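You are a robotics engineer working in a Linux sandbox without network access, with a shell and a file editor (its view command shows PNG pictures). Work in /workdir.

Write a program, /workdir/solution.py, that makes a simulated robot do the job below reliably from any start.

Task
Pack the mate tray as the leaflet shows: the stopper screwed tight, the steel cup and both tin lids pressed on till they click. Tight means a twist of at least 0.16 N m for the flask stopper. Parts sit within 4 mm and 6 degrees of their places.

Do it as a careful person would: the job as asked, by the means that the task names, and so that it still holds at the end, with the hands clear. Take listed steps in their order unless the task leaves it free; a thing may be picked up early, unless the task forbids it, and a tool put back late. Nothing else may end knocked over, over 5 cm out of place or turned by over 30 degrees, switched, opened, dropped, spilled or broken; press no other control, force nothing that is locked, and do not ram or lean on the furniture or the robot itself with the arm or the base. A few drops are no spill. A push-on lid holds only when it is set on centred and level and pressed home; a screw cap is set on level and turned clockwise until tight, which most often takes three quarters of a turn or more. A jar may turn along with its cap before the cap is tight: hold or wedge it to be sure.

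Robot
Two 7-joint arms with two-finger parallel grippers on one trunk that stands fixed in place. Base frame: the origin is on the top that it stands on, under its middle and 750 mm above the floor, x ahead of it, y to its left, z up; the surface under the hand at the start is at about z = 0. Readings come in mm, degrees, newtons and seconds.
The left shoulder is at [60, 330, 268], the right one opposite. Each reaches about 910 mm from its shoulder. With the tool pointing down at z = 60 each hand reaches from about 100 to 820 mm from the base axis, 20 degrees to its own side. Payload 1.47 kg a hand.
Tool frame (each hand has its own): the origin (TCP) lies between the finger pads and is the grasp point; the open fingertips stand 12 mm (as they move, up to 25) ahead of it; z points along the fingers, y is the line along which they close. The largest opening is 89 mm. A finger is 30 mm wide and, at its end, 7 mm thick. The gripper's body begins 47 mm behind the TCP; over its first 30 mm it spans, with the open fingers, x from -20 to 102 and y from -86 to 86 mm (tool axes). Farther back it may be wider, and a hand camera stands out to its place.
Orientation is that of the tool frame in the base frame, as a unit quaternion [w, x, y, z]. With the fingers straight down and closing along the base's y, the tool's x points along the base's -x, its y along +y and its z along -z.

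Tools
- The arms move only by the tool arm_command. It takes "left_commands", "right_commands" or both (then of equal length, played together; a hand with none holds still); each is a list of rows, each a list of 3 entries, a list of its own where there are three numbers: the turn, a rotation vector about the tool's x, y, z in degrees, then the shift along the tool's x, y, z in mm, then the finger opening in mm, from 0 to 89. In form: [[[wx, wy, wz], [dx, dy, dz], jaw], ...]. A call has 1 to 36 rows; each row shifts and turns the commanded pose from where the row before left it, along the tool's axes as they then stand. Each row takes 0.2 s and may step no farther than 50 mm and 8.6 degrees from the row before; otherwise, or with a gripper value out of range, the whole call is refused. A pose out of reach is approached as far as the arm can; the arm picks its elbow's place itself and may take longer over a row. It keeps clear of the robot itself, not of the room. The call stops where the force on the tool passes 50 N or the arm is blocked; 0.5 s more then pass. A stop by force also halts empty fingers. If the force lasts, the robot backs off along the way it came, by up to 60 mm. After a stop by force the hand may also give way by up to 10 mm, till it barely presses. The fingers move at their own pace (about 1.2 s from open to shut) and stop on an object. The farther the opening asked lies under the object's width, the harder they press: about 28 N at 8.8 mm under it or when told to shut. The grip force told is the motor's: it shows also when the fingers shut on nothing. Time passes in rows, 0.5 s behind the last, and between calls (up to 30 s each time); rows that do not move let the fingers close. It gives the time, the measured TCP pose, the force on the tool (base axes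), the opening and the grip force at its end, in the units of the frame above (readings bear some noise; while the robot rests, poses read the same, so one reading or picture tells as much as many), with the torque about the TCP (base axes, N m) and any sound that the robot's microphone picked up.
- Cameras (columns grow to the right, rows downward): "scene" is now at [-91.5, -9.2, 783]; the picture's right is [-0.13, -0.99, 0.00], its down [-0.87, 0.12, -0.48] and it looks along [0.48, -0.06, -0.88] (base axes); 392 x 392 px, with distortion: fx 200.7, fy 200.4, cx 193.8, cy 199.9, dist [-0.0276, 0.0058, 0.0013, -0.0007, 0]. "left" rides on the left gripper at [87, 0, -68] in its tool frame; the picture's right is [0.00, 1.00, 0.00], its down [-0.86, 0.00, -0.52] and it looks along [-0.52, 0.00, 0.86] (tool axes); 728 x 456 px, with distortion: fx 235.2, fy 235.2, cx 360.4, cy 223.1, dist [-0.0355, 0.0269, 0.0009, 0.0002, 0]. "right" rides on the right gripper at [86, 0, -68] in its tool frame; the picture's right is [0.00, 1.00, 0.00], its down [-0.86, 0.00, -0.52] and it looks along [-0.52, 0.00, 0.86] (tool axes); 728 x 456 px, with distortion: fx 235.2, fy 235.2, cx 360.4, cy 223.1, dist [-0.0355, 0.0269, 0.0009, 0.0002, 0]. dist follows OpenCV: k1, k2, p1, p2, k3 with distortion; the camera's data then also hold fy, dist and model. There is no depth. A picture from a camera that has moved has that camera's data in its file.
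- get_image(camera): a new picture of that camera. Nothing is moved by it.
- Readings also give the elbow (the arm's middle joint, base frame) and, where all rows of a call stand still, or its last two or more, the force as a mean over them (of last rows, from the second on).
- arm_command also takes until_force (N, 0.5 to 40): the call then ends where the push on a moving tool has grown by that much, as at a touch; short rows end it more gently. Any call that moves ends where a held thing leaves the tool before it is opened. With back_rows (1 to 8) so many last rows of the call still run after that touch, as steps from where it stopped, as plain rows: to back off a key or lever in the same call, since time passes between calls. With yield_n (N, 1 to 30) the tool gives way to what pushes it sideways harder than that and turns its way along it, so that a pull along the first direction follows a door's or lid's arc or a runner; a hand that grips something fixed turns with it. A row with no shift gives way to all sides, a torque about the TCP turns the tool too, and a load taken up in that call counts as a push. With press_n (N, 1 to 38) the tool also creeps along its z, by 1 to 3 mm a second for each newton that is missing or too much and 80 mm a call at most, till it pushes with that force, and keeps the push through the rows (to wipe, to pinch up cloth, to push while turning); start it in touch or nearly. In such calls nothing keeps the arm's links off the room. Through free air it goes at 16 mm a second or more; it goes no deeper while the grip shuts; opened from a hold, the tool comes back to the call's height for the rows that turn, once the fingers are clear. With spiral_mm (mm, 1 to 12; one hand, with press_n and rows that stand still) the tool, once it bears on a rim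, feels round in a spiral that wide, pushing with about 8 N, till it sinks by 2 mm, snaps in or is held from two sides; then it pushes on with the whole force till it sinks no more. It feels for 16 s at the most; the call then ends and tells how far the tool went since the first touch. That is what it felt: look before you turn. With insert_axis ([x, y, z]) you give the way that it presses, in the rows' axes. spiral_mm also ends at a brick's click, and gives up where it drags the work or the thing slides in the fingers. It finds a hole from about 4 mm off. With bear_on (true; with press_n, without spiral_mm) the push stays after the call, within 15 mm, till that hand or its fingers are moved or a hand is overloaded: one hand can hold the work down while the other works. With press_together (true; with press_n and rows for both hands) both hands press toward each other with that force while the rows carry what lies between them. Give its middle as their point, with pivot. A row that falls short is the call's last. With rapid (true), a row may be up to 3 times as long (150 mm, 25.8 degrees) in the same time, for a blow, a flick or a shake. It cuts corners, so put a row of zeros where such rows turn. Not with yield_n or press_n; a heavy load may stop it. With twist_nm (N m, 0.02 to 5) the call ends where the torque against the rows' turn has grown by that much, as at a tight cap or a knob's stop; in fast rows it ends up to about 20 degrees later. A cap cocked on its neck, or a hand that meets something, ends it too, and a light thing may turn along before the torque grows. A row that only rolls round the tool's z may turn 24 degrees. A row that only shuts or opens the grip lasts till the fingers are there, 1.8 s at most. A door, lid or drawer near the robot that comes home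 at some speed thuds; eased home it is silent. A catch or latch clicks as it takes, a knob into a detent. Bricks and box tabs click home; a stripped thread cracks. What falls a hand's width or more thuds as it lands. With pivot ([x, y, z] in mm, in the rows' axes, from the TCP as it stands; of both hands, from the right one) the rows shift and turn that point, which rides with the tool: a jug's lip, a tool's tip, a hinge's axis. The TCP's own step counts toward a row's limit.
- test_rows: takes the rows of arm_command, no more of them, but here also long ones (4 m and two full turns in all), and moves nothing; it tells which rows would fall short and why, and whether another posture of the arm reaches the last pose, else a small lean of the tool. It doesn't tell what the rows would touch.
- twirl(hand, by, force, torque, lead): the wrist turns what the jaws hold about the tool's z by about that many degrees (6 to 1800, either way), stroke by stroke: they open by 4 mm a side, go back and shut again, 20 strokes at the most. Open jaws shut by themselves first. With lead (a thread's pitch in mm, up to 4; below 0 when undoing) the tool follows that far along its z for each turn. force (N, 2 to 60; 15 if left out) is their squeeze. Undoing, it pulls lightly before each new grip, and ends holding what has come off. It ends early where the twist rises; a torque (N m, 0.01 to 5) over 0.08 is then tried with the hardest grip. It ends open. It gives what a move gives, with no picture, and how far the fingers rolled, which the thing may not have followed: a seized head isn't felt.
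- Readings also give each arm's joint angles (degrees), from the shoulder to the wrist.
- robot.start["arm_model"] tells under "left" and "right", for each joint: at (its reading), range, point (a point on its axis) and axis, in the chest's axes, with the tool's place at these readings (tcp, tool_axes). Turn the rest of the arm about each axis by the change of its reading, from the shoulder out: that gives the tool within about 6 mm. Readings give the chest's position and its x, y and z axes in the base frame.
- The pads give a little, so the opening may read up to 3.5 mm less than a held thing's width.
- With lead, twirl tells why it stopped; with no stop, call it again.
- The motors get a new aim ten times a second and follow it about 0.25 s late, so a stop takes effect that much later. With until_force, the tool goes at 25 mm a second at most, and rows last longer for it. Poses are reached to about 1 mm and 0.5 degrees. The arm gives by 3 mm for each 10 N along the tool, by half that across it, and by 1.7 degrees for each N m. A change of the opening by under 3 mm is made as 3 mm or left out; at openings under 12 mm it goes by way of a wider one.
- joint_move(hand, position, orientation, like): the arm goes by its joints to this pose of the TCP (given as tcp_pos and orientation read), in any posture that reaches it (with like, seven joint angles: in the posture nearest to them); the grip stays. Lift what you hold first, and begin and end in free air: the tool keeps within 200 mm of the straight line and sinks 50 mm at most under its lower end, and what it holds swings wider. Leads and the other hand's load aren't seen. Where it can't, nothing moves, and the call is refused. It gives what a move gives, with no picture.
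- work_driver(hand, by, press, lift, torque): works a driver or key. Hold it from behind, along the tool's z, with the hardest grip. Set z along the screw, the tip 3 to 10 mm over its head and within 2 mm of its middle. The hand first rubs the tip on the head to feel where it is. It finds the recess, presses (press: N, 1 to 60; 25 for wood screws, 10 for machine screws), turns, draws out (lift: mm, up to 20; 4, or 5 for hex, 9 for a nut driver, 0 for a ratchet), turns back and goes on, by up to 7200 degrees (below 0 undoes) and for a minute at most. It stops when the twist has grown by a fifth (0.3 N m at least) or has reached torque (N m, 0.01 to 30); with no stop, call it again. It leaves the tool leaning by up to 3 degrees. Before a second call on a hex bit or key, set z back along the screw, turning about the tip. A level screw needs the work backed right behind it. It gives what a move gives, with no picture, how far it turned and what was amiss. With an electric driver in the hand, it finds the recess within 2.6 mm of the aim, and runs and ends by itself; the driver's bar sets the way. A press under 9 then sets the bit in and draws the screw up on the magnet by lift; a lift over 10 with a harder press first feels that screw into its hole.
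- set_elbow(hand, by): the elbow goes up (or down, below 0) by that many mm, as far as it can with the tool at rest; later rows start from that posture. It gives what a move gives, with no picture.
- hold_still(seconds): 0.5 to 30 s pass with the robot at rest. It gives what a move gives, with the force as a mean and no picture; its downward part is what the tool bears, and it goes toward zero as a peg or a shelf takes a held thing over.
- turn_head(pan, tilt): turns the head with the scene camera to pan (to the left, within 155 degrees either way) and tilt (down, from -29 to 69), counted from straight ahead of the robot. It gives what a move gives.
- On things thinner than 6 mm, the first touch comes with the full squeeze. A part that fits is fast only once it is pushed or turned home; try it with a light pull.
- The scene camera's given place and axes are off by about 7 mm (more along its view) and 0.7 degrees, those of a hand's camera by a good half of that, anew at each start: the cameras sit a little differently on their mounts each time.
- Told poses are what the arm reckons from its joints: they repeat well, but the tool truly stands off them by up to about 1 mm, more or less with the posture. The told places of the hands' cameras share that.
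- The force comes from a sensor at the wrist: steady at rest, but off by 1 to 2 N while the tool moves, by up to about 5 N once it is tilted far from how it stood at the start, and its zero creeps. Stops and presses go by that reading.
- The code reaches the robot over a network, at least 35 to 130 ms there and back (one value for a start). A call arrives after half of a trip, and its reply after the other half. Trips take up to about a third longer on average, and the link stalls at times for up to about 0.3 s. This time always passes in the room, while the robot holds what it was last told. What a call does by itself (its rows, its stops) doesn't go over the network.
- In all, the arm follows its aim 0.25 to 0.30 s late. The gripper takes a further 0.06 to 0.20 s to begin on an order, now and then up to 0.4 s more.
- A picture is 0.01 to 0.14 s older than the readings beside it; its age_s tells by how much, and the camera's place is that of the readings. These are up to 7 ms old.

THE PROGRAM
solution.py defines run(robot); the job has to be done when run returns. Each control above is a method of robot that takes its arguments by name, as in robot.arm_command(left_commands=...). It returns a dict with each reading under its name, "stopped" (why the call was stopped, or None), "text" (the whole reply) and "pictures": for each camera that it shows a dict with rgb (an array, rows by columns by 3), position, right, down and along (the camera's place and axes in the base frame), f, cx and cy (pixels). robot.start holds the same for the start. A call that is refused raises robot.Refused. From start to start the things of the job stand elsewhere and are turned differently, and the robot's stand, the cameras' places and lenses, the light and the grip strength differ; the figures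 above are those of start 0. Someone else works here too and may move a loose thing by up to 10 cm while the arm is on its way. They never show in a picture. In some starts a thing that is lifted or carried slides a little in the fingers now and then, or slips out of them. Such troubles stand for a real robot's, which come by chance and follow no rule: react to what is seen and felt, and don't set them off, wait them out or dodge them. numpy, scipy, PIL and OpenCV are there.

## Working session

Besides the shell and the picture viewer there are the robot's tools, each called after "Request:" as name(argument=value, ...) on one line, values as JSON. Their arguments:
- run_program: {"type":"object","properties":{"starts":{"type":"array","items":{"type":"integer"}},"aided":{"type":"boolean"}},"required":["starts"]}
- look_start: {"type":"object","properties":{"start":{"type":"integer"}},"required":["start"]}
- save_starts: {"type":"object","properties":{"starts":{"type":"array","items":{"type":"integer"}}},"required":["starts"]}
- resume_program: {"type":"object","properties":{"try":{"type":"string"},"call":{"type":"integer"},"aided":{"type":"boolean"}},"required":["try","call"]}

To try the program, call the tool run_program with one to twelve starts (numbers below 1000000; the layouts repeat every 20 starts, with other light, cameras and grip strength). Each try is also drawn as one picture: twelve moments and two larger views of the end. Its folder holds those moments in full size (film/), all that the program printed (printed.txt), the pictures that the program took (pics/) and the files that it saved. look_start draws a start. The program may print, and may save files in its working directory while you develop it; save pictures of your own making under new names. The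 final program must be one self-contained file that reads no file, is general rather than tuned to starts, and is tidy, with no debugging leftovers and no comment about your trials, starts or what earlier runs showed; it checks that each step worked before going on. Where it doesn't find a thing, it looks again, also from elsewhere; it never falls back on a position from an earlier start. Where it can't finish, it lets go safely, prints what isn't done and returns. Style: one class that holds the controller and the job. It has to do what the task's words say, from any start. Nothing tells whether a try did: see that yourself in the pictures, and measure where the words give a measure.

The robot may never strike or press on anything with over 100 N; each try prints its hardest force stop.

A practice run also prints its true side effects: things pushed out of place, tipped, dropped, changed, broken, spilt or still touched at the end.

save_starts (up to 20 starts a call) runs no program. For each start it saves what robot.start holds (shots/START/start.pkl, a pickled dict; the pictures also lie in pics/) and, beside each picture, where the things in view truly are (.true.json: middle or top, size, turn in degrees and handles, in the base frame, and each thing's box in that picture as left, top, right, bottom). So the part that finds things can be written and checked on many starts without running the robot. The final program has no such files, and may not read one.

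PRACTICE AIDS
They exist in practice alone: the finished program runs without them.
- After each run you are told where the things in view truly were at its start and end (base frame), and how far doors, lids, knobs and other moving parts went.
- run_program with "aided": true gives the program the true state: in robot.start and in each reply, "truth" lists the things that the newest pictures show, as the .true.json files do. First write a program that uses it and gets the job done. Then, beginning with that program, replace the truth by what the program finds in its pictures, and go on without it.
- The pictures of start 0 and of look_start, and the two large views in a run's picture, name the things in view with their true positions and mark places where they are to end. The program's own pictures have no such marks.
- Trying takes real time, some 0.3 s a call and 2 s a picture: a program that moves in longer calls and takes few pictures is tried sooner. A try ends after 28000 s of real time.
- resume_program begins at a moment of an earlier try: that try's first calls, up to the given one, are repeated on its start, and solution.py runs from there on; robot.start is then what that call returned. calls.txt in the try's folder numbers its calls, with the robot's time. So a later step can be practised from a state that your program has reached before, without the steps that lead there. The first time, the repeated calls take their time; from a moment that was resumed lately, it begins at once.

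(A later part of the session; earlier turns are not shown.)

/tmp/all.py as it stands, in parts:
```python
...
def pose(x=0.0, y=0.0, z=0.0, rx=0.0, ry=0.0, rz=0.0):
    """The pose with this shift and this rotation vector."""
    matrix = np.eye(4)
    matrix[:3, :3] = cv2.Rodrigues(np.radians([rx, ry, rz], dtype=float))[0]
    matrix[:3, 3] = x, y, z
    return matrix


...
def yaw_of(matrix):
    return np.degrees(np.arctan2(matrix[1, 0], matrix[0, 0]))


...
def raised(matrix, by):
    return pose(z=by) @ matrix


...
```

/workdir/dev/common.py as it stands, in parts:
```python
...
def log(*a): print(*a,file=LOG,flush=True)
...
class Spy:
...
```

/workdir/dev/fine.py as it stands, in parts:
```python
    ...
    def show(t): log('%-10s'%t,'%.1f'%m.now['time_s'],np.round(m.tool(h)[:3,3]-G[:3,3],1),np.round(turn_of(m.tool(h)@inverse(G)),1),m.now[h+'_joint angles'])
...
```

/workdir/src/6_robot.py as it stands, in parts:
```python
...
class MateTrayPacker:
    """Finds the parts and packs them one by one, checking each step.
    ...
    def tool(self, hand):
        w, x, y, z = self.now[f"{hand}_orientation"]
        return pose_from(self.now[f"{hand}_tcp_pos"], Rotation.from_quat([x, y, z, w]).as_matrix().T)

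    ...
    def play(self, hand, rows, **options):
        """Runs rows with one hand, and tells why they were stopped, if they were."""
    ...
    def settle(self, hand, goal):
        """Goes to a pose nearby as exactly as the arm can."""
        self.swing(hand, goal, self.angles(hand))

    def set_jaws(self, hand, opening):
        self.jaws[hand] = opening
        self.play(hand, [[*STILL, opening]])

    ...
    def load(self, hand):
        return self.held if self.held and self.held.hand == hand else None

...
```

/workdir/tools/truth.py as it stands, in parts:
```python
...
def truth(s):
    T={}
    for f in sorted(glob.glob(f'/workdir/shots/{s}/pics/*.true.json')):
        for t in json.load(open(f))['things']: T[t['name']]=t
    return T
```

```bash
cd /workdir; cat src/6_robot.py src/7_job.py
```

```text
# ---------------------------------------------------------------- the controller

OPEN, SHUT = 89, 0
CRUISE = 200      # whatever travels stays above this height
PARKED = 125      # an idle arm is turned outward by this much
HOVER = 60        # a hand looks and lifts this far over its grip
STILL = [0, 0, 0], [0, 0, 0]


class MateTrayPacker:
    """Finds the parts and packs them one by one, checking each step.

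    A step that goes wrong raises RuntimeError; it is then tried again after a new look.
    """

    def __init__(self, robot):
        self.robot, self.now = robot, dict(robot.start)
        self.arms = {hand: arm_of(robot.start, hand) for hand in OTHER}
        self.mounts = {hand: pose() for hand in OTHER}
        self.aims = {hand: self.tool(hand) for hand in OTHER}
        self.jaws = {hand: OPEN for hand in OTHER}
        self.places = {"mast": pose(), **{f"{hand} base": pose(*self.arms[hand].base) for hand in OTHER}}
        self.held = None
        self.packed = []
        self.barred = []

    # ------------------------------------------------------------ moving

    def call(self, control, **arguments):
        try:
            self.now = getattr(self.robot, control)(**arguments)
        except self.robot.Refused as refusal:
            raise RuntimeError(f"{control} was refused: {refusal}") from None
        return self.now["stopped"]

    def tool(self, hand):
        w, x, y, z = self.now[f"{hand}_orientation"]
        return pose_from(self.now[f"{hand}_tcp_pos"], Rotation.from_quat([x, y, z, w]).as_matrix().T)

    def angles(self, hand):
        return np.array(self.now[f"{hand}_joint angles"])

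    def play(self, hand, rows, **options):
        """Runs rows with one hand, and tells why they were stopped, if they were."""
        for first in range(0, len(rows), 36):
            if self.call("arm_command", **{f"{hand}_commands": rows[first:first + 36]}, **options):
                break
        for turn, shift, _ in rows:
            self.aims[hand] = self.aims[hand] @ pose(*shift, *turn)
        if self.now["stopped"] or "press_n" in options:
            self.aims[hand] = self.tool(hand)
        return self.now["stopped"]

    def move(self, hand, goal, step=35.0):
        """Goes straight to a pose through free air."""
        stopped = self.play(hand, rows_between(self.aims[hand], goal, self.jaws[hand], step))
        if stopped or np.linalg.norm(self.tool(hand)[:3, 3] - goal[:3, 3]) > 6:
            self.aims[hand] = self.tool(hand)
            raise RuntimeError(f"the {hand} hand fell short: {stopped}")

    def settle(self, hand, goal):
        """Goes to a pose nearby as exactly as the arm can."""
        self.swing(hand, goal, self.angles(hand))

    def set_jaws(self, hand, opening):
        self.jaws[hand] = opening
        self.play(hand, [[*STILL, opening]])

    def swing(self, hand, goal, angles):
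        x, y, z, w = Rotation.from_matrix(goal[:3, :3]).as_quat()
        if self.call("joint_move", hand=hand, position=goal[:3, 3].tolist(),
                     orientation=[w, x, y, z], like=angles.tolist()):
            self.aims[hand] = self.tool(hand)
            raise RuntimeError(f"the {hand} arm was stopped: {self.now['stopped']}")
        self.aims[hand] = goal

    def load(self, hand):
        return self.held if self.held and self.held.hand == hand else None

    def aloft(self, hand, tool, load):
        """The pose over this one, drawn in as far as reach demands, that passes over all parts."""
        arm, lowest = self.arms[hand], tool[2, 3] - 25
        if load:
            lowest = min(lowest, apply(tool @ load.pose, SHAPES[load.name].skin)[:, 2].min())
        above = raised(tool, max(CRUISE - lowest, 0))
        inward = pose(*pose(rz=bearing_of(arm, tool))[:3, 0] * -20)
        for _ in range(6):
            if self.elbow_room(hand, above) < 45 or (gap_between(pose(*arm.base), above) > 560
                                                     and angles_for(arm, raised(above, 12)) is None):
                above = inward @ above
        return above

    def room(self, tool, opening, load=None, ignore=None):
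        """How far a hand and its load stay from the things."""
        things = {name: place for name, place in self.places.items() if name != ignore}
        room = room_around(gripper_shape(round(opening)), tool, things)
        return room_around(SHAPES[load.name], tool @ load.pose, things, room) if load else room

    def elbow_room(self, hand, tool, opening=60):
        """How far a hand stays from the other arm, while that one is parked."""
        other, arm = OTHER[hand], self.arms[OTHER[hand]]
        things = {f"{other} arm": pose(*arm.base, rz=-PARKED * arm.side), f"{other} base": pose(*arm.base)}
        return room_around(gripper_shape(round(opening)), tool, things, 45.0)

    def stance(self, hand, tool):
        """The joint angles for a pose if the arm's links are free there, or None."""
        arm = self.arms[hand]
        angles = angles_for(arm, tool)
        if angles is None:
            return None
        links = links_of(arm, angles)
        wrist = links[12:][links[12:, 2] < 430]
        if len(wrist) and np.linalg.norm(wrist[:, :2] - arm.base[:2], axis=1).min() < 140:
            return None
        for name in ("mast", "wall", "leaflet"):
            if name in self.places and distance_to(
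                    SHAPES[name].solids, apply(inverse(self.places[name]), links)).min() < 62:
                return None
        return angles

    def legs(self, hand, start, goal):
        """Poses with joint angles for a swing between two postures, or None if something is in its way."""
        arm, load = self.arms[hand], self.load(hand)
        change = np.abs(goal - start)
        tools = [posture(arm, angles)[0]
                 for angles in np.linspace(start, goal, int(max(change[:6].max() / 4, change[6] / 15)) + 3)]
        rooms = [min(self.room(tool, self.jaws[hand], load), self.elbow_room(hand, tool) - 20) for tool in tools]
        if min(rooms) < min(20, rooms[0] - 1, rooms[-1] - 1):
            return None
        tilted = load and lean_of(posture(arm, goal)[0] @ DOWN) > 8
        count = int(max(change[0] / 100, change[6] / 60 if tilted else 0)) + 1
        legs = []
        for angles in np.linspace(start, goal, count + 1)[1:]:
            tool = posture(arm, angles)[0]
            if tilted:
                tool = upright(tool @ load.pose, tool[:3, 3]) @ inverse(load.pose)
            legs.append((tool, angles))
        return legs

    def travel(self, hand, goal):
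        """Rises, swings over the things and comes straight down to a pose."""
        self.park(OTHER[hand])
        self.rise(hand)
        self.swing_to(hand, self.aloft(hand, goal, self.load(hand)))
        if self.tool(hand)[2, 3] > goal[2, 3] + 3:
            self.move(hand, goal)

    def rise(self, hand):
        above = self.aloft(hand, self.tool(hand), self.load(hand))
        if above[2, 3] > self.tool(hand)[2, 3] + 5:
            self.move(hand, above)

    def detours(self, hand, tool):
        """Postures near a pose that lead away from the wall, the mast and the other arm."""
        arm, postures = self.arms[hand], []
        bearing, radius = bearing_of(arm, tool), gap_between(pose(*arm.base), tool)
        for turn, distance in ((0, 360), (-15, np.clip(radius, 330, 600)), (-15, 400)):
            detour = around(arm, bearing + turn * np.sign(bearing), distance, max(tool[2, 3], 320))
            detour[:3, :3] = pose(rz=turn * np.sign(bearing))[:3, :3] @ tool[:3, :3]
            postures.append(angles_for(arm, detour))
        return [angles for angles in postures if angles is not None]

    def swing_to(self, hand, goal):
        """Swings to a pose, by a detour if need be."""
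        start, end = self.angles(hand), angles_for(self.arms[hand], goal)
        leaving, coming = self.detours(hand, self.tool(hand)), self.detours(hand, goal)
        routes = [[], *([via] for via in coming + leaving), *([a, b] for a in leaving for b in coming)]
        for route in routes if end is not None else ():
            legs = []
            for pair in zip([start, *route], [*route, end]):
                leg = self.legs(hand, *pair)
                if leg is None:
                    break
                legs += leg
            else:
                for tool, angles in legs[:-1] + [(goal, end)]:
                    self.swing(hand, tool, angles)
                return
        raise RuntimeError(f"the {hand} hand has no free way")

    def park(self, hand):
        arm = self.arms[hand]
        rest = around(arm, -PARKED * arm.side, 440, 335)
        if gap_between(self.tool(hand), rest) > 20:
            self.rise(hand)
            self.swing_to(hand, rest)

    # ------------------------------------------------------------ looking

    def look(self, hand):
        self.call("hold_still", seconds=0.5)
        picture = self.robot.get_image(camera=hand)["pictures"][hand]
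        gripper = gripper_shape(round(self.now[f"{hand}_opening"]))
        view = view_of(picture, hand, [(gripper.solids[:-1], self.tool(hand))])
        view.camera = view.told @ self.mounts[hand]
        return view

    def measure(self, views, name, span=4.0, height=0.0):
        """Measures a standing thing near its known place; tells how well the pictures confirm it."""
        places, turn = dict(self.places), 3.0 if SHAPES[name].repeat else 0.0
        if self.held:
            places[self.held.name] = self.tool(self.held.hand) @ self.held.pose
        places[name] = best_shift(views, name, places, places[name], (span, span, height, 0, 0, turn / 2),
                                  (0.8, 0.8, 1, 1, 1, 0.75))
        seen, share = fit_edges(views, places, {name: (places[name], (3, 3, max(height, 0.7), 0.25, 0.25, turn))})[name]
        return places[name], seen, share

    def measure_held(self, view):
        """Measures how the held part sits between the fingers."""
        name, tool = self.held.name, self.tool(self.held.hand)
        places = {**self.places, name: tool @ self.held.pose}
        pivot = tool @ pose(z=12)
        places[name] = best_shift([view], name, places, pivot, (2, 0, 2, 0, 2, 0), (0.7, 1, 0.7, 1, 0.7, 1))
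        seen, share = fit_edges([view], places, {name: (pivot, (1, 0.7, 1, 0.5, 1.5, 0.3))})[name]
        return inverse(tool) @ places[name], seen, share

    def put(self, name, place):
        """Notes a thing's new place, and moves along what is packed into it."""
        for part in self.packed:
            if STEPS[part][0] == name:
                self.put(part, place @ inverse(self.places[name]) @ self.places[part])
        self.places[name] = place

    def survey(self):
        """Takes pictures of the whole table with both hands."""
        views = []
        for hand in OTHER:
            self.move(hand, at_height(self.tool(hand), 335))
        for hand, arm in self.arms.items():
            for bearing in (-55, -15, 25, 60):
                self.travel(hand, around(arm, bearing * arm.side, 420, 335))
                views.append(self.look(hand))
        self.find_all(views)
        for hand in reversed(self.arms):
            views += self.views_of(hand, "tray")
        loose = {name: (place, (3, 3, 0, 0, 0, 2 if SHAPES[name].repeat else 0))
                 for name, place in self.places.items() if SHAPES[name].edges}
        return fit_edges(views, self.places, loose, (6, 4, 3, 2, 1.5, 1.5), self.mounts)

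    def views_of(self, hand, name):
        """Close pictures of a thing from three sides."""
        arm, middle, views = self.arms[hand], self.places[name], []
        bearing, radius = bearing_of(arm, middle), gap_between(pose(*arm.base), middle)
        for turn in (180, 60, -60):
            for height, inward in ((225, 0), (225, 60), (290, 0), (290, 80), (300, 160)):
                tool = around(arm, bearing, max(radius - inward, 250 + inward), height, turn)
                if self.stance(hand, tool) is not None and self.room(tool, OPEN) > 25 and self.elbow_room(hand, tool, OPEN) > 40:
                    self.travel(hand, tool)
                    views.append(self.look(hand))
                    break
        return views

    # ------------------------------------------------------------ planning

    def effort(self, hand, tool, opening, load):
        """What it costs to bring the hand down to a pose, or None if that can't be done."""
        if any(hand == other and np.abs(tool - barred)[:3, :3].max() < 0.3 and gap_between(tool, barred) < 15
               for other, barred in self.barred):
            return None
        angles, hover = self.stance(hand, tool), raised(tool, HOVER)
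        if angles is None or self.stance(hand, hover) is None:
            return None
        room, elbow_room = self.room(tool, opening, None, load.name), self.elbow_room(hand, tool, opening)
        above = self.aloft(hand, hover, load)
        if room <= 2 or self.stance(hand, above) is None:
            return None
        for share in (0, 0.3, 0.6, 1):
            between = hover + share * (above - hover)
            room = min(room, self.room(between, opening, None, load.name))
            elbow_room = min(elbow_room, self.elbow_room(hand, between, opening))
            if room <= 2 or elbow_room < 8:
                return None
            if gap_between(hover, between) > 1 and self.room(between, opening, load, load.name) < 6:
                return None
        radius = gap_between(pose(*self.arms[hand].base), tool)
        return (20 / room + (45 - elbow_room) ** 2 / 100 + max(abs(angles[6]) - 110, 0) / 25
                + max(abs(radius - 420) - 150, 0) / 50)

    def best_transfer(self, name, source, goals, tilts):
        """The cheapest hand, grip and goal for carrying a part from the source to one of the goals."""
        best, costs = None, {}
        for tilt in tilts:
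            for hand in OTHER:
                for grip in grips_of(name, tilt):
                    load = Record(name=name, hand=hand, pose=inverse(grip))
                    taking = self.effort(hand, source @ grip, SHAPES[name].jaw, load)
                    for goal in goals if taking is not None else ():
                        tool = goal @ grip
                        key = hand, np.round(tool, 2).__add__(0.0).tobytes()
                        if key not in costs:
                            costs[key] = self.effort(hand, tool, SHAPES[name].width + 9, load)
                        if costs[key] is not None:
                            middle = self.places["tray"][:3, 3] - tool[:3, 3]
                            cost = (taking + costs[key] + abs(tilt) / 6 + max(middle @ tool[:3, 0], -30) / 25
                                    + abs(wrap(yaw_of(tool) - yaw_of(source @ grip))) / 200)
                            if best is None or cost < best.cost:
                                best = Record(cost=cost, hand=hand, grip=grip, goal=goal)
            if best and best.cost < abs(tilt) / 6 + 4:
                break
        return best

    def homes(self, name):
        """The poses that the leaflet allows for a part."""
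        host, place, _ = STEPS[name]
        return [self.places[host] @ place @ pose(rz=turn) for turn in range(0, 360, SHAPES[name].repeat or 15)]

    def plan_packing(self, name, source):
        tilts = (0, -15, 15, -25, 25) if STEPS[name][0] == "tray" else (0,)
        return self.best_transfer(name, source, self.homes(name), tilts)

    def plan_relay(self, name):
        """A way to set a part down on a free spot from which it can be packed."""
        spots = [pose(x, y) for x in range(180, 481, 25) for y in range(-275, 276, 25)]
        points = np.array([spot[:3, 3] + (0, 0, 10) for spot in spots])
        room = np.min([distance_to(SHAPES[other].solids, apply(inverse(place), points))
                       for other, place in self.places.items() if other != name], axis=0)
        merit = np.minimum(room, 95) - np.linalg.norm(points[:, :2] - (320, 0), axis=1) / 15
        for index in np.argsort(-merit)[:12]:
            goals = [spots[index] @ pose(rz=turn) for turn in range(0, 360, 15)]
            if room[index] > 45 and self.plan_packing(name, goals[0]):
                plan = self.best_transfer(name, self.places[name], goals, (0, -15, 15, -25, 25, -35, 35))
                if plan:
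                    return plan
        raise RuntimeError(f"neither hand can fetch the {name}")

    # ------------------------------------------------------------ handling

    def feel_down(self, hand, stages, force):
        """Goes down by stages of (depth, mm a row) till the push has grown by that force."""
        down, rows = self.tool(hand)[:3, :3].T @ (0, 0, -1), []
        for depth, step in stages:
            count = int(np.ceil(depth / step))
            rows += [[[0, 0, 0], (down * depth / max(count, 1)).tolist(), self.jaws[hand]]] * count
        return self.play(hand, rows, until_force=force)

    def take(self, name, hand, grip):
        """Looks at a part from close by, grips it and lifts it."""
        model = SHAPES[name]
        self.jaws[hand] = model.jaw
        self.travel(hand, raised(self.places[name] @ grip, HOVER))
        place, seen, share = self.measure([self.look(hand)], name)
        place = at_height(upright(place, place[:3, 3]), self.places[name][2, 3])
        self.put(name, place)
        self.settle(hand, raised(place @ grip, HOVER))
        if self.feel_down(hand, [(HOVER, 5)], 5):
            raise RuntimeError(f"the hand met something on its way to the {name}")
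        self.set_jaws(hand, SHUT)
        if abs(self.now[f"{hand}_opening"] - model.width) > 3:
            raise RuntimeError(f"the fingers didn't get the {name}")
        seat = inverse(self.tool(hand)) @ self.places.pop(name)
        seat[1, 3] = inverse(grip)[1, 3]
        self.held = Record(name=name, hand=hand, pose=seat)
        self.move(hand, raised(self.aims[hand], HOVER), 12)

    def let_go(self, opening):
        name, hand = self.held.name, self.held.hand
        self.places[name] = self.tool(hand) @ self.held.pose
        self.held = None
        self.set_jaws(hand, opening)
        self.move(hand, raised(self.aims[hand], HOVER), 15)

    def set_down(self, goal):
        name, hand = self.held.name, self.held.hand
        self.travel(hand, raised(goal @ inverse(self.held.pose), 20))
        self.feel_down(hand, [(14, 5), (12, 1.5)], 4)
        self.let_go(SHAPES[name].jaw)
        self.places[name] = at_height(upright(self.places[name], self.places[name][:3, 3]), 0)

    def insert(self, goal):
        """Lines the held part up over its place and feels it in."""
        name, hand = self.held.name, self.held.hand
        host, _, depth = STEPS[name]
        seat = inverse(self.places[host]) @ goal
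        self.travel(hand, raised(goal @ inverse(self.held.pose), depth + 12))
        view = self.look(hand)
        self.held.pose, seen, share = self.measure_held(view)
        place, seen, share = self.measure([view], host)
        self.put(host, at_height(upright(place, place[:3, 3]), self.places[host][2, 3]))
        home = place @ seat @ inverse(self.held.pose)
        self.settle(hand, raised(home, depth + 5))
        self.feel_down(hand, [(13, 1.5), (depth - 12, 5), (8, 1.5)], 4)
        if self.tool(hand)[2, 3] > home[2, 3] + 3 and host == "tray":
            self.play(hand, [[*STILL, SHUT]] * 4, press_n=10, spiral_mm=3,
                      insert_axis=(self.tool(hand)[:3, :3].T @ (0, 0, -1)).tolist())
        return home

    def press(self, hand, force):
        for force in (20, 40):
            self.feel_down(hand, [(force / 2 + 8, 1.5)], force)
            if self.now.get("heard"):
                return

    def screw(self, hand):
        pass

    def pack(self, name):
        plan = self.plan_packing(name, self.places[name])
        if plan is None:
            plan = self.plan_relay(name)
            self.take(name, plan.hand, plan.grip)
            self.set_down(plan.goal)
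            plan = self.plan_packing(name, self.places[name])
        self.take(name, plan.hand, plan.grip)
        home = self.insert(plan.goal)
        if name == "stopper":
            self.screw(plan.hand)
        elif STEPS[name][0] != "tray":
            self.press(plan.hand, 38)
        self.let_go(SHAPES[name].width + 9)
        self.packed.append(name)
        place, seen, share = self.measure([self.look(plan.hand)], name, 3, 3)
        self.places[name] = upright(place, place[:3, 3])

    def run(self):
        self.survey()
        for name in STEPS:
            self.pack(name)
        for hand in OTHER:
            self.park(hand)


def run(robot):
    MateTrayPacker(robot).run()
```

```bash
cd /workdir; cat dev/common.py dev/aided.py tools/build.py tools/base.py tools/show.py tools/lg.sh tools/t_plan.py; nproc; free -g
```

```text
import pickle,time,os,json
NAMES={'mate tray':'tray','small gourd':'gourd','small yerba tin':'yerba tin','small sugar tin':'sugar tin','small flask':'flask','steel straw':'straw','straw brush':'brush','yerba tin lid':'yerba lid','sugar tin lid':'sugar lid','flask stopper':'stopper','steel cup':'cup','drilled block':'block','divider stand':'stand','cracker box':'carton'}
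def poses(things):
    out={}
    for t in things:
        T=pose(*t['centre'][:2],t['foot_top_z'][0],0,0,t['yaw']); n=NAMES.get(t['name'],t['name'])
        out[n]=T@pose(0,1) if n=='straw' else T
    return out
LOG=open('log.txt','w')
def log(*a): print(*a,file=LOG,flush=True)
def six(T): return np.round(np.r_[T[:3,3],turn_of(T)],1).tolist()
class Spy:
    def __init__(s,robot): s.r=robot; s.start=robot.start; s.Refused=robot.Refused; s.n=0; s.truth={}; s.pics=[]; s.note(robot.start)
    def note(s,r):
        for t in r.get('truth') or []: s.truth[t['name']]=t
    def __getattr__(s,k):
        def f(**a):
            s.n+=1
            try: r=getattr(s.r,k)(**a)
            except s.r.Refused as e: log('   #%d'%s.n,k,'REFUSED',e); raise
            s.note(r)
            if k=='get_image': s.pics.append(r['pictures'][a['camera']]); return r
            h=a.get('hand') or ('left' if 'left_commands' in a else 'right')
            if k not in('hold_still','test_rows'):
                o={x:v for x,v in a.items() if 'commands' not in x and x not in('position','orientation','like','hand')}
                extra={x:v for x,v in r.items() if x not in s.start and x not in('pictures','text','truth') and 'allow' not in x and 'stopped' not in x and 'mean' not in x}
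                log('   #%d %.1f'%(s.n,r['time_s']),k[:5],h[0],len(a.get(h+'_commands',[])) or '',o or '',r[h+'_tcp_pos'],'F',r[h+'_ft_force'],'Tz',r[h+'_ft_torque'][2],'o',r[h+'_opening'],(r['stopped'] or '').split(';')[0].replace('the force on the tool changed by as much as was asked','touch'),extra or '', np.round(r[h+'_joint angles']).astype(int).tolist() if k=='joint_move' else '')
            return r
        return f
exec(open('/workdir/dev/common.py').read())
class Dev(MateTrayPacker):
    def find_all(s,views):
        P=poses(s.robot.truth.values()); s.places.update(P)
        if 'stand' not in P: s.places['stand']=at_height(P['blue divider']@pose(0,-20),0)
        if 'leaflet' in P: s.places['wall']=pose(P['leaflet'][0,3]+97,0,0,0,0,-90)
        log('missing',[n for n in STEPS if n not in P])
    def look(s,hand):
        v=super().look(hand); p=dict(s.robot.pics[-1]); p['png']=cv2.imencode('.png',p.pop('rgb'))[1]; v.k=len(s.robot.pics)-1
        s.looks.append(dict(pic=p,hand=hand,tool=s.tool(hand),opening=s.now[hand+'_opening'],places=dict(s.places),held=s.held and dict(vars(s.held)),mounts=dict(s.mounts),truth=dict(s.robot.truth),step=s.step,now={k:v for k,v in s.now.items() if k not in('pictures','text','truth')}))
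        return v
    def measure(s,views,name,*a):
        r=super().measure(views,name,*a); T=poses(s.robot.truth.values()).get(name)
        log('  measure',name,'look',len(s.looks)-1,'moved',six(inverse(s.places[name])@r[0]),'seen %d share %.2f'%r[1:],'vs truth',T is not None and np.round(r[0][:3,3]-T[:3,3],1)); return r
    def measure_held(s,view):
        r=super().measure_held(view); P=pose(z=12)
        log('  held',s.held.name,'moved',six(inverse(P)@r[0]@inverse(s.held.pose)@P),'seen %d share %.2f'%r[1:]); return r
    def insert(s,goal):
        home=super().insert(goal); log('  short by',six(inverse(home)@s.tool(s.held.hand))); s.keep('in '+s.held.name); return home
    def keep(s,tag):
        log('KEEP',tag,'call',s.robot.n); s.states[tag]=pickle.dumps({k:v for k,v in vars(s).items() if k in('places','mounts','jaws','held','packed','arms','aims')}); pickle.dump(s.states,open('states.pkl','wb'))
    def pack(s,name):
        s.step=name; log('==',name,s.now['time_s']); s.keep(name); super().pack(name)
    def survey(s):
        r=super().survey(); log({h:six(T) for h,T in s.mounts.items()}); T=poses(s.robot.truth.values())
        log({n:(np.round(s.places[n][:2,3]-T[n][:2,3],1).tolist(),round(float(r[n][1]),2)) for n in r if n in T})
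    def screw(s,hand):
        s.call('twirl',hand=hand,by=720,force=20,torque=0.25,lead=3); s.aims[hand]=s.tool(hand)
    def press(s,hand,f):
        super().press(hand,f)
RESUME=None
STOP=None
def run(robot):
    robot.start.setdefault('arm_model',pickle.load(open('/workdir/shots/0/start.pkl','rb'))['arm_model'])
    d=Dev(Spy(robot)); d.looks=[]; d.states={}; d.step='survey'
    try:
        if RESUME:
            vars(d).update(pickle.loads(pickle.load(open('/workdir/runs/%s/states.pkl'%RESUME[0],'rb'))[RESUME[1]]))
            for name in STEPS:
                if name not in d.packed: d.pack(name)
                if name==STOP: break
        else: d.run()
    except Exception as e:
        import traceback; log(traceback.format_exc()); print('ERR',d.step,repr(e))
    pickle.dump(d.looks,open('looks.pkl','wb'))
import sys,glob
files=sorted(glob.glob('/workdir/src/[0-9]*.py'))
code=''.join(open(f).read() for f in files)
if len(sys.argv)>1: code+='\n\n'+open('/workdir/dev/'+sys.argv[1]+'.py').read()
open('/workdir/solution.py','w').write(code); print(len(code.splitlines()),'lines')
import sys,pickle,glob,time; sys.path.insert(0,'/workdir/tools')
open('/tmp/all.py','w').write(''.join(open(f).read() for f in sorted(glob.glob('/workdir/src/[0-9]*.py')))); exec(compile(''.join(open(f).read() for f in sorted(glob.glob('/workdir/src/[0-9]*.py'))),'/tmp/all.py','exec'))
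from truth import truth
from mont import mont,lab
NAMES={'mate tray':'tray','small gourd':'gourd','small yerba tin':'yerba tin','small sugar tin':'sugar tin','small flask':'flask','steel straw':'straw','straw brush':'brush','yerba tin lid':'yerba lid','sugar tin lid':'sugar lid','flask stopper':'stopper','steel cup':'cup','drilled block':'block','divider stand':'stand','cracker box':'carton'}
def poses(things):
    out={}
    for t in things:
        T=pose(*t['centre'][:2],t['foot_top_z'][0],0,0,t['yaw']); n=NAMES.get(t['name'],t['name'])
        out[n]=T@pose(0,1) if n=='straw' else T
    return out
exec(open('/workdir/tools/base.py').read())
def load(run): return pickle.load(open(f'/workdir/runs/{run}/looks.pkl','rb'))
def view(L):
    p=dict(L['pic']); p['rgb']=cv2.imdecode(p['png'],1)
    v=view_of(p,L['hand'],[(gripper_shape(round(L['opening'])).solids[:-1],L['tool'])]); v.camera=v.told@L['mounts'][L['hand']]; v.rgb=p['rgb']; return v
def state(L):
    m=MateTrayPacker.__new__(MateTrayPacker); m.places=dict(L['places']); m.held=L['held'] and Record(**L['held']); m.now=L['now']; m.mounts=L['mounts']; m.packed=[]; return m
def draw(v,places,names,k=3,crop=None):
    im=cv2.resize(v.rgb[...,::-1].copy(),None,fx=k,fy=k,interpolation=cv2.INTER_CUBIC); U=[]
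    for i,n in enumerate(names):
        E=edges_seen(v,n,places); uv=project(v.lens,v.camera,E[:,:3])*k+(k-1)/2; U.append(uv)
        for u,w in uv: cv2.circle(im,(int(u*16),int(w*16)),12,[(0,255,255),(255,0,255),(0,255,0)][i%3],-1,cv2.LINE_AA,4)
    if crop: x0,y0,x1,y1=crop; im=im[y0*k:y1*k,x0*k:x1*k]
    return im
#!/bin/bash
# lg.sh run [pattern]
cut -c1-${W:-230} /workdir/runs/$1/log.txt | grep -E "${2:-^==|measure|held|short|stopped|sound|press|twirl|Error|REFUSED}"
exec(open('/workdir/tools/base.py').read())
for s in map(int,sys.argv[1:]):
    st=pickle.load(open(f'shots/{s}/start.pkl','rb')); m=MateTrayPacker(Record(start=st)); P=poses(truth(s).values())
    if s==9: P['stand']=pose(91.5,-126,0,0,0,-124)
    if s==6: P['stand']=pose(108,30.5,0,0,0,-103); P['sugar lid']=pose(210,-486)
    P.setdefault('leaflet',pose(600,-100,0,0,0,-90))
    m.places.update(P); m.places['wall']=pose(P['leaflet'][0,3]+97,0,0,0,0,-90); out=[]; t=time.time()
    for n in STEPS:
        if n not in P: out.append(n+' MISSING'); m.places[n]=m.homes(n)[0]; continue
        p=m.plan_packing(n,m.places[n]); tag=''
        d=lambda p:'%s%s(%.0f)'%(p.hand[0],'' if lean_of(p.grip@DOWN)<1 else ' t%.0f'%lean_of(p.grip@DOWN),p.cost)
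        if not p and ('div' in n or n in('brush','straw')): out.append(n+' FAIL'); m.places[n]=m.homes(n)[0]; continue
        if not p:
            try: r=m.plan_relay(n); tag='RELAY %s@%d,%d '%(d(r),*r.goal[:2,3]); m.places[n]=r.goal; p=m.plan_packing(n,r.goal)
            except RuntimeError as e: out.append(n+' FAIL'); m.places[n]=m.homes(n)[0]; continue
        m.places[n]=p.goal
        if tag or p.cost>6: out.append(n+'[%d,%d] '%tuple(P[n][:2,3])+tag+d(p))
    print(s,'%.0fs'%(time.time()-t),'; '.join(out),flush=True)
2
               total        used        free      shared  buff/cache   available
Mem:               3           0           3           0           0           3
Swap:              0           0           0
```

```bash
cd /workdir; grep KEEP runs/014_start0/log.txt; sed -n '/== stopper/,/== cup/p' runs/014_start0/log.txt | cut -c1-260; python3 - <<'E'
import pickle
st=pickle.load(open('shots/0/start.pkl','rb'))
for h in ('left','right'): print(st['arm_model'][h]['range'])
E
```

```text
KEEP sugar lid call 0
KEEP in sugar lid call 19
KEEP yerba lid call 25
KEEP in yerba lid call 44
KEEP flask call 50
KEEP in flask call 69
KEEP stopper call 73
KEEP in stopper call 89
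KEEP cup call 94
KEEP in cup call 109
KEEP brush call 114
KEEP in brush call 133
KEEP straw call 137
KEEP in straw call 157
== stopper 432.1
KEEP stopper call 73
   #74 435.3 arm_c l 1  [255.9, -17.6, 225.0] F [-0.3, 0.2, -0.4] Tz 0.01 o 61.9  {'stops so far': '1, the hardest at 55 N'} 
   #75 437.6 joint l   [389.6, 129.4, 224.8] F [-0.2, 0.0, -0.1] Tz 0.01 o 61.9  {'stops so far': '1, the hardest at 55 N'} [31, -16, 0, 134, 0, 62, 25]
   #76 439.0 arm_c l 4  [389.0, 129.3, 98.0] F [-0.3, 0.4, -0.2] Tz 0.0 o 61.9  {'stops so far': '1, the hardest at 55 N'} 
  measure stopper look 9 moved [-0.3, 0.1, 0.5, -0.2, -0.1, 0.0] seen 90 share 0.78 vs truth [ 0.9 -0.7  0.5]
   #79 441.0 joint l   [389.0, 129.2, 98.4] F [0.0, 0.3, -0.4] Tz 0.01 o 61.9  {'stops so far': '1, the hardest at 55 N'} [31, -4, 1, 145, 0, 39, 25]
   #80 443.9 arm_c l 12 {'until_force': 5} [388.8, 129.1, 37.6] F [-0.1, 0.1, -0.3] Tz 0.01 o 61.9  {'stops so far': '1, the hardest at 55 N'} 
   #81 445.5 arm_c l 1  [388.8, 129.1, 37.7] F [-0.2, 0.1, 0.1] Tz 0.01 o 38.0  {'stops so far': '1, the hardest at 55 N'} 
   #82 447.1 arm_c l 5  [388.8, 129.5, 98.4] F [-0.5, 0.3, -0.6] Tz 0.01 o 38.0  {'stops so far': '1, the hardest at 55 N'} 
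   #83 448.5 arm_c l 4  [388.4, 129.7, 238.4] F [-0.4, 0.0, -1.0] Tz 0.0 o 38.0  {'stops so far': '1, the hardest at 55 N'} 
   #84 450.7 joint l   [259.1, -18.1, 237.9] F [-0.7, 0.2, -0.2] Tz 0.01 o 38.0  {'stops so far': '1, the hardest at 55 N'} [58, -13, 2, 129, 0, 64, 55]
   #85 452.2 arm_c l 1  [258.9, -18.7, 210.6] F [-0.3, 0.0, -0.4] Tz 0.01 o 38.0  {'stops so far': '1, the hardest at 55 N'} 
  held stopper moved [-1.2, 1.1, 0.3, -0.2, 0.1, -0.0] seen 78 share 0.59
  measure flask look 10 moved [-1.2, 0.5, -0.3, -0.3, -0.1, -0.0] seen 158 share 0.85 vs truth [ 0.7 -0.4  0.3]
   #88 454.3 joint l   [257.6, -18.1, 203.4] F [-0.6, 0.0, -0.6] Tz 0.01 o 38.0  {'stops so far': '1, the hardest at 55 N'} [58, -12, 3, 134, 0, 58, 56]
   #89 457.0 arm_c l 15 {'until_force': 4} [257.8, -18.6, 192.8] F [-0.7, 0.6, 0.4] Tz 0.01 o 38.0 stopped in row 11 (left hand): touch {'stops so far': '1, the hardest at 55 N'} 
  short by [-0.1, 0.0, -6.5, 0.1, 0.1, 0.1]
KEEP in stopper call 89
   #90 499.5 twirl l  {'by': 720, 'force': 20, 'torque': 0.25, 'lead': 3} [257.6, -17.1, 186.3] F [-0.2, 0.0, -0.6] Tz 0.02 o 55.5  {'stops so far': '1, the hardest at 55 N', 'fingers rolled': 720.0, 'strokes': 5} 
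   #91 500.5 arm_c l 1  [257.6, -17.1, 186.2] F [-0.3, -0.1, -0.7] Tz 0.02 o 46.7  {'stops so far': '1, the hardest at 55 N'} 
   #92 501.9 arm_c l 4  [257.4, -16.6, 246.0] F [-0.4, 0.2, -0.3] Tz 0.01 o 46.7  {'stops so far': '1, the hardest at 55 N'} 
  measure stopper look 11 moved [0.6, 0.3, 0.8, -0.1, -0.1, 0.0] seen 60 share 0.85 vs truth [1.6 0.1 0.1]
== cup 503.0
[[-175.0, 175.0], [-116.0, 118.0], [-175.0, 175.0], [-3.0, 181.0], [-175.0, 175.0], [-95.0, 178.0], [-175.0, 175.0]]
[[-175.0, 175.0], [-116.0, 118.0], [-175.0, 175.0], [-3.0, 181.0], [-175.0, 175.0], [-95.0, 178.0], [-175.0, 175.0]]
```

View /workdir/runs/014_start0/film.png

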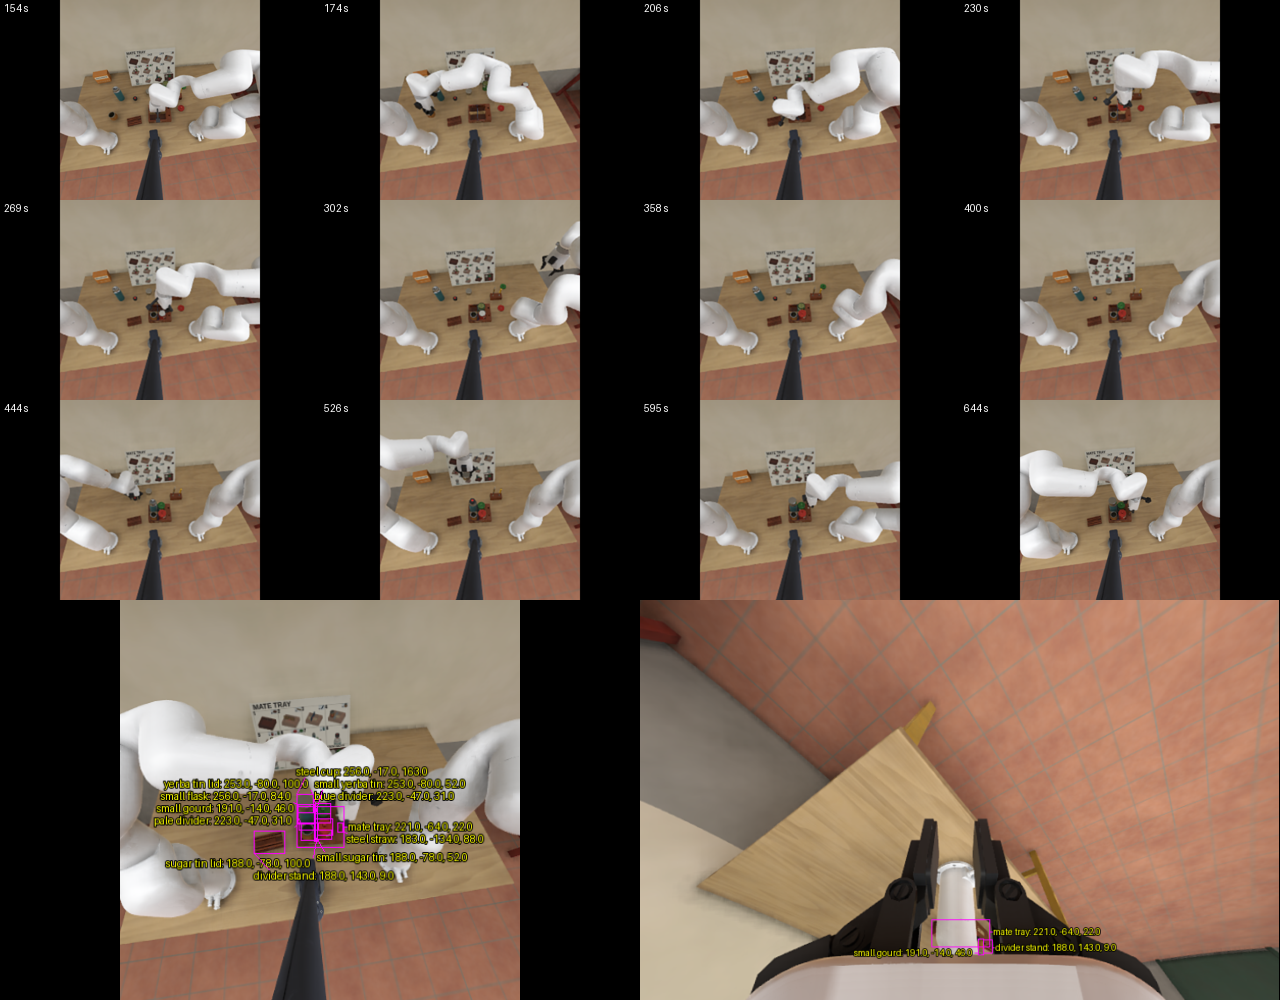

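```bash
cd /workdir; ls -lt v | head -60; cat dev/fine.py | head -50
```

```text
total 17764
-rw-r--r-- 1 agent agent 1642512 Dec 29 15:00 a.png
-rw-r--r-- 1 agent agent 1640796 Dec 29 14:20 b.png
-rw-r--r-- 1 agent agent 1940790 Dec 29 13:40 l012.png
-rw-r--r-- 1 agent agent 1902292 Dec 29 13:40 l010.png
-rw-r--r-- 1 agent agent 2059004 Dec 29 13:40 l008.png
-rw-r--r-- 1 agent agent 2060528 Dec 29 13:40 l006.png
-rw-r--r-- 1 agent agent 1963820 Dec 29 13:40 l003.png
-rw-r--r-- 1 agent agent 4961574 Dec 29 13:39 scenes.png
exec(open('/workdir/dev/common.py').read())
def run(robot):
    m=MateTrayPacker(robot); h='right'
    for k in OTHER: m.move(k,at_height(m.tool(k),335))
    G=pose(300,-60,200,0,0,-94)@DOWN; m.travel(h,G)
    def show(t): log('%-10s'%t,'%.1f'%m.now['time_s'],np.round(m.tool(h)[:3,3]-G[:3,3],1),np.round(turn_of(m.tool(h)@inverse(G)),1),m.now[h+'_joint angles'])
    def row(d,n=1,z=0,**k):
        m.play(h,[[[0,0,0],(G[:3,:3].T@d).tolist(),89]]*n+[[*STILL,89]]*z,**k)
    show('arrive')
    for i in range(3): m.call('hold_still',seconds=0.5); show('hold')
    for i in range(3): row((0,0,0)); show('zero')
    for ax in (0,1):
        for sg in (1,-1):
            for i in range(5): row(np.eye(3)[ax]*.5*sg); show('%s%+d'%('xy'[ax],sg))
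    for i in range(4): row((0,0,-1.5),3); show('down')
    for i in range(3): row((0,0,-1.5),3,until_force=4); show('downF')
    for i in range(2): row((0,0,-1.5),3,5); show('down+5z')
    for d in ((0,0,0),(1,0,0),(1,1,0),(0,1,0),(0,0,0),(0,0,-10)):
        T=pose(*d)@G; m.swing(h,T,m.angles(h)); show('jm%d,%d,%d'%d)
    row((0,0,-1.5),3); show('down'); row((0,0,-1.5),3); show('down')
    log(m.now['text'])
```

```bash
cd /workdir; cat > /tmp/lf.py <<'E'
exec(open('/workdir/tools/show.py').read())
Ls=load('010_start0')
ims=[lab(cv2.imdecode(L['pic']['png'],1)[...,::-1].copy(),str(i)) if False else cv2.imdecode(L['pic']['png'],1)[...,::-1].copy() for i,L in enumerate(Ls[:8])]
cv2.imwrite('v/a.png',np.vstack([np.hstack(ims[i:i+2]) for i in range(0,8,2)]))
E
python3 /tmp/lf.py; ls runs/003_start0/pics runs/002_start1/pics | head -60
```

```text
runs/002_start1/pics:
000_left.json
000_left.png
000_right.json
000_right.png
000_scene.json
000_scene.png

runs/003_start0/pics:
000_left.json
000_left.png
000_right.json
000_right.png
000_scene.json
000_scene.png
003_right.json
003_right.png
006_right.json
006_right.png
008_right.json
008_right.png
010_right.json
010_right.png
012_right.json
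012_right.png
016_right.json
016_right.png
```

View /workdir/v/a.png

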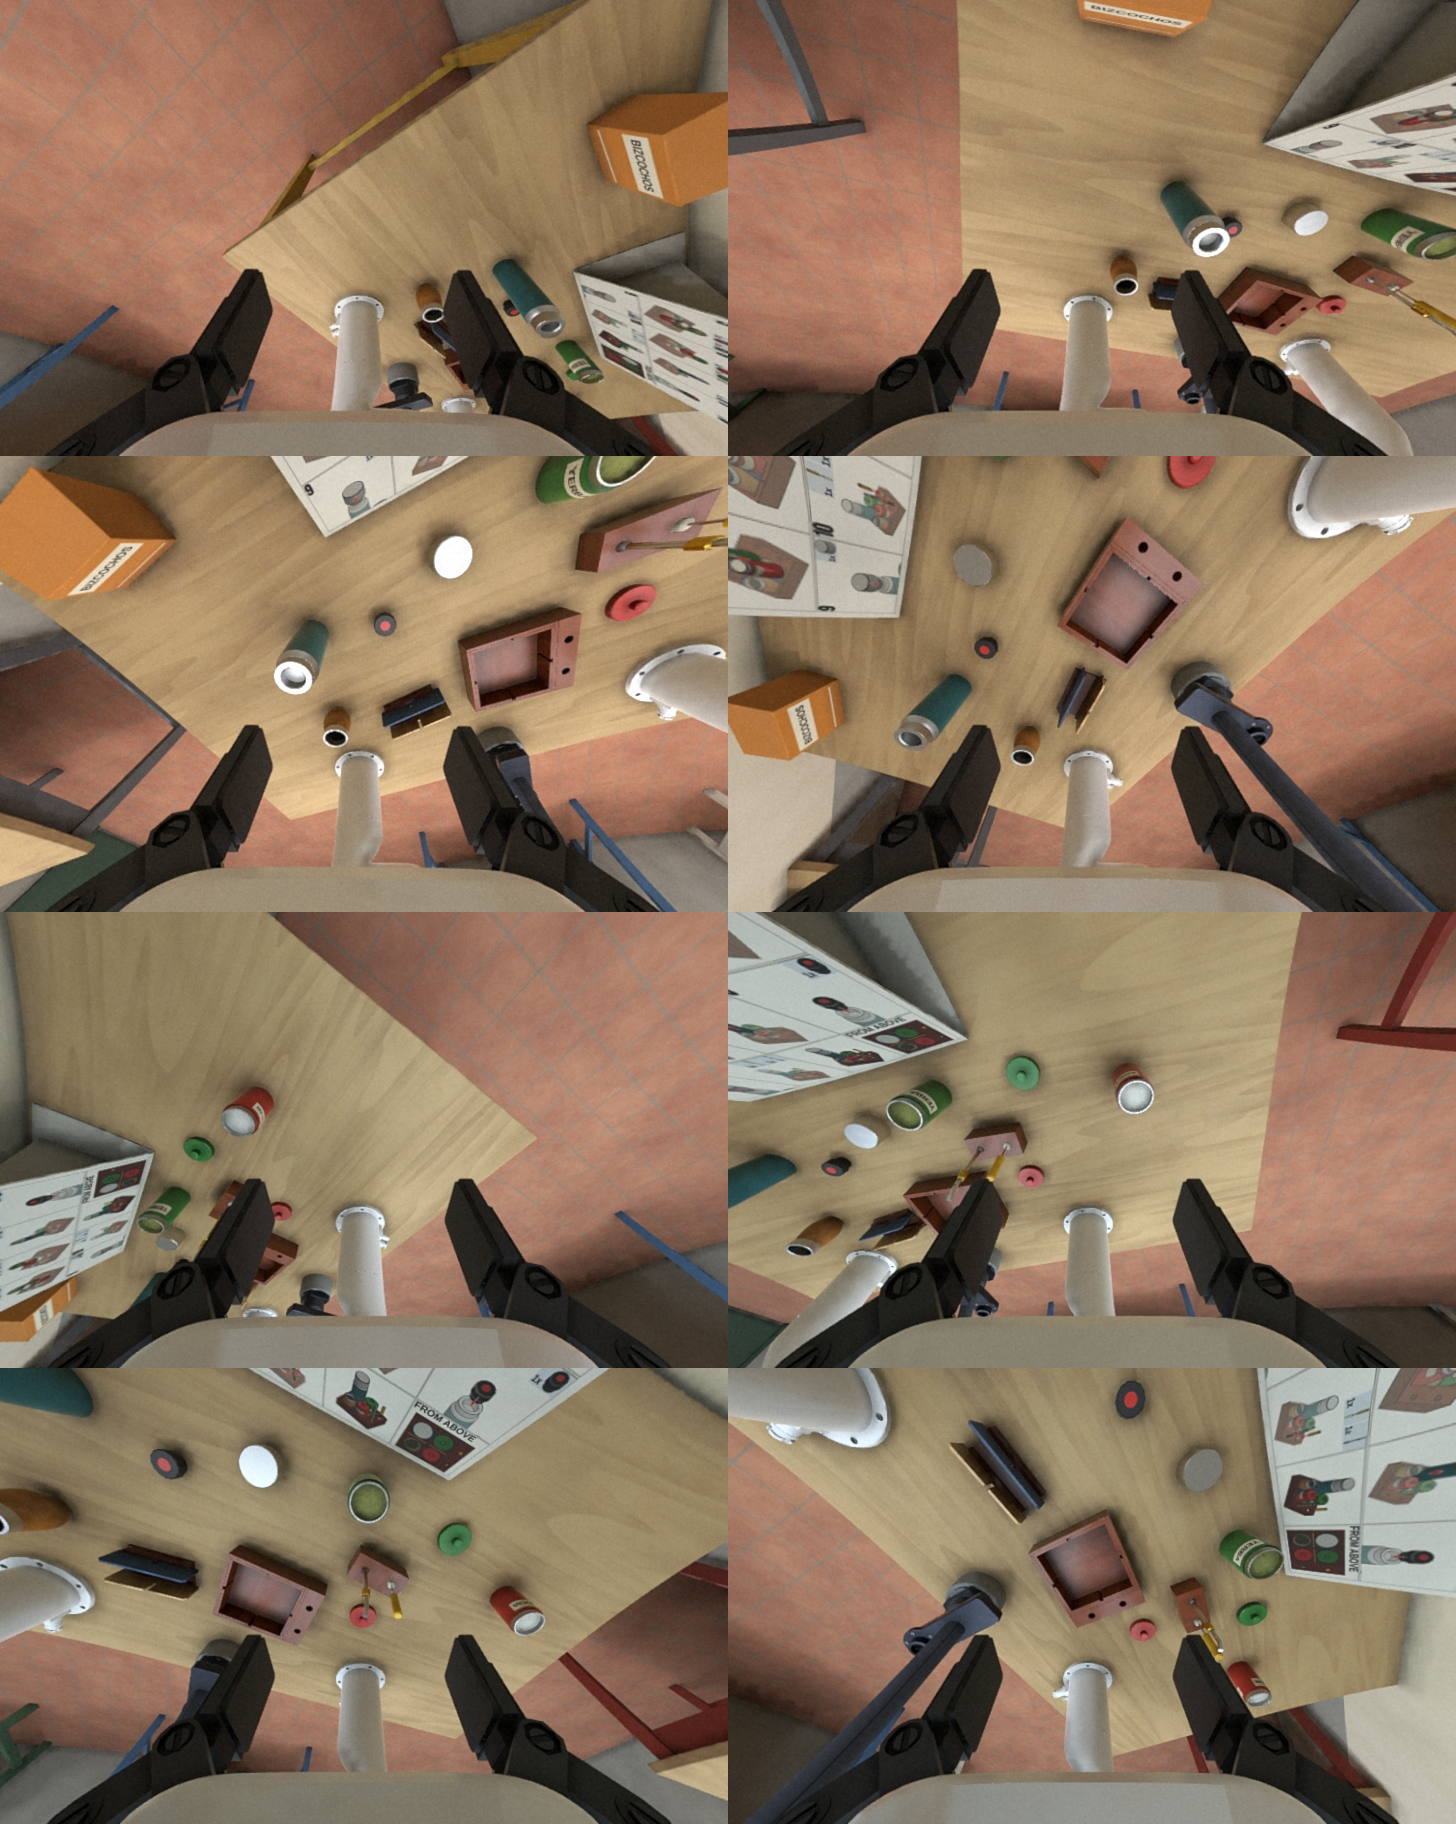

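```bash
cd /workdir; cat > dev/screw1.py <<'E'
exec(open('/workdir/dev/common.py').read())
def run(robot):
    robot.start.setdefault('arm_model',pickle.load(open('/workdir/shots/0/start.pkl','rb'))['arm_model'])
    d=MateTrayPacker(Spy(robot)); vars(d).update(pickle.loads(pickle.load(open('/workdir/runs/014_start0/states.pkl','rb'))['in stopper']))
    h='left'
    def tr():
        d.robot.get_image(camera=h); t=d.robot.truth
        log('     flask',t['small flask']['yaw'],t['small flask']['centre'],'stopper',t['flask stopper']['yaw'],t['flask stopper']['foot_top_z'],'tray',t['mate tray']['yaw'],t['mate tray']['centre'],'tool yaw',round(yaw_of(d.tool(h)),1),d.now[h+'_ft_torque'])
    tr(); log(d.robot.truth['flask stopper'])
    done=0
    for stroke in range(6):
        for k in range(4):
            st=d.play(h,[[[0,0,6],[0,0,0],0]]*5,press_n=25,twist_nm=0.25); tr()
            if stroke==0 and k==0: log(d.now['text'])
            if st: done+=1; log(d.now['text']); break
        if done>=2: break
        d.set_jaws(h,50)
        T=d.tool(h); d.settle(h,T@pose(rz=-30*(k+1))); d.set_jaws(h,0); tr()
    d.set_jaws(h,50); d.settle(h,raised(d.tool(h),60)); tr()
E
python3 tools/build.py screw1
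```

```text
1019 lines
```

Request:
resume_program(try="runs/014_start0", call=248, aided=true)

```text
start 0: the program crashed; ended at 477 s after 23 calls; force stops 1, the hardest at 55 N; side effects: mate stopper is still touched; picture: runs/015_start0/film.png
truly, at the start (base frame, mm): mate tray middle [220.0, -62.0, 22.0], turned -94.0 degrees; pale divider middle [168.0, 141.0, 29.0], turned -84.0 degrees; blue divider middle [207.0, 145.0, 29.0], turned -84.0 degrees; small gourd middle [236.0, 299.0, 38.0], turned 117.0 degrees; small yerba tin middle [472.0, -152.0, 44.0], turned 26.0 degrees; small sugar tin middle [408.0, -495.0, 44.0], turned -64.0 degrees; small flask middle [417.0, 255.0, 76.0], turned 68.0 degrees; steel straw middle [360.0, -200.0, 86.0], turned -95.0 degrees; straw brush middle [356.0, -253.0, 70.0], turned -95.0 degrees; yerba tin lid middle [467.0, -324.0, 14.0], turned -89.0 degrees; sugar tin lid middle [247.0, -249.0, 14.0], turned -30.0 degrees; flask stopper middle [388.0, 130.0, 14.0], turned 39.0 degrees; steel cup middle [443.0, 5.0, 18.0], turned -22.0 degrees; drilled block middle [358.0, -227.0, 20.0], turned -95.0 degrees; leaflet middle [639.0, -50.0, 133.0], turned -90.0 degrees; divider stand middle [188.0, 143.0, 9.0], turned -84.0 degrees
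truly, at the end (base frame, mm): mate tray middle [221.0, -64.0, 22.0], turned -95.0 degrees; pale divider middle [223.0, -48.0, 31.0], turned -95.0 degrees; blue divider middle [223.0, -48.0, 31.0], turned -5.0 degrees; small gourd middle [191.0, -14.0, 46.0], turned -80.0 degrees; small yerba tin middle [253.0, -81.0, 52.0], turned 26.0 degrees; small sugar tin middle [188.0, -78.0, 52.0], turned -32.0 degrees; small flask middle [256.0, -18.0, 84.0], turned 70.0 degrees; steel straw middle [360.0, -200.0, 86.0], turned -95.0 degrees; straw brush middle [356.0, -253.0, 70.0], turned -95.0 degrees; yerba tin lid middle [253.0, -81.0, 100.0], turned -93.0 degrees; sugar tin lid middle [188.0, -78.0, 100.0], turned -33.0 degrees; flask stopper middle [257.0, -19.0, 167.0], turned 159.0 degrees; steel cup middle [443.0, 5.0, 18.0], turned -22.0 degrees; divider stand middle [188.0, 143.0, 9.0], turned -84.0 degrees; drilled block middle [358.0, -227.0, 20.0], turned -95.0 degrees; leaflet middle [639.0, -50.0, 133.0], turned -90.0 degrees
Traceback (most recent call last):
  File "solution.py", line 1018, in run
    T=d.tool(h); d.settle(h,T@pose(rz=-30*(k+1))); d.set_jaws(h,0); tr()
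                 ~~~~~~~~^^^^^^^^^^^^^^^^^^^^^^^^
  File "solution.py", line 638, in settle
    self.swing(hand, goal, self.angles(hand))
    ~~~~~~~~~~^^^^^^^^^^^^^^^^^^^^^^^^^^^^^^^
  File "solution.py", line 646, in swing
    if self.call("joint_move", hand=hand, position=goal[:3, 3].tolist(),
       ~~~~~~~~~^^^^^^^^^^^^^^^^^^^^^^^^^^^^^^^^^^^^^^^^^^^^^^^^^^^^^^^^
  File "solution.py", line 608, in call
    raise RuntimeError(f"{control} was refused: {refusal}") from None
RuntimeError: joint_move was refused: it found no way there; nothing moved
```

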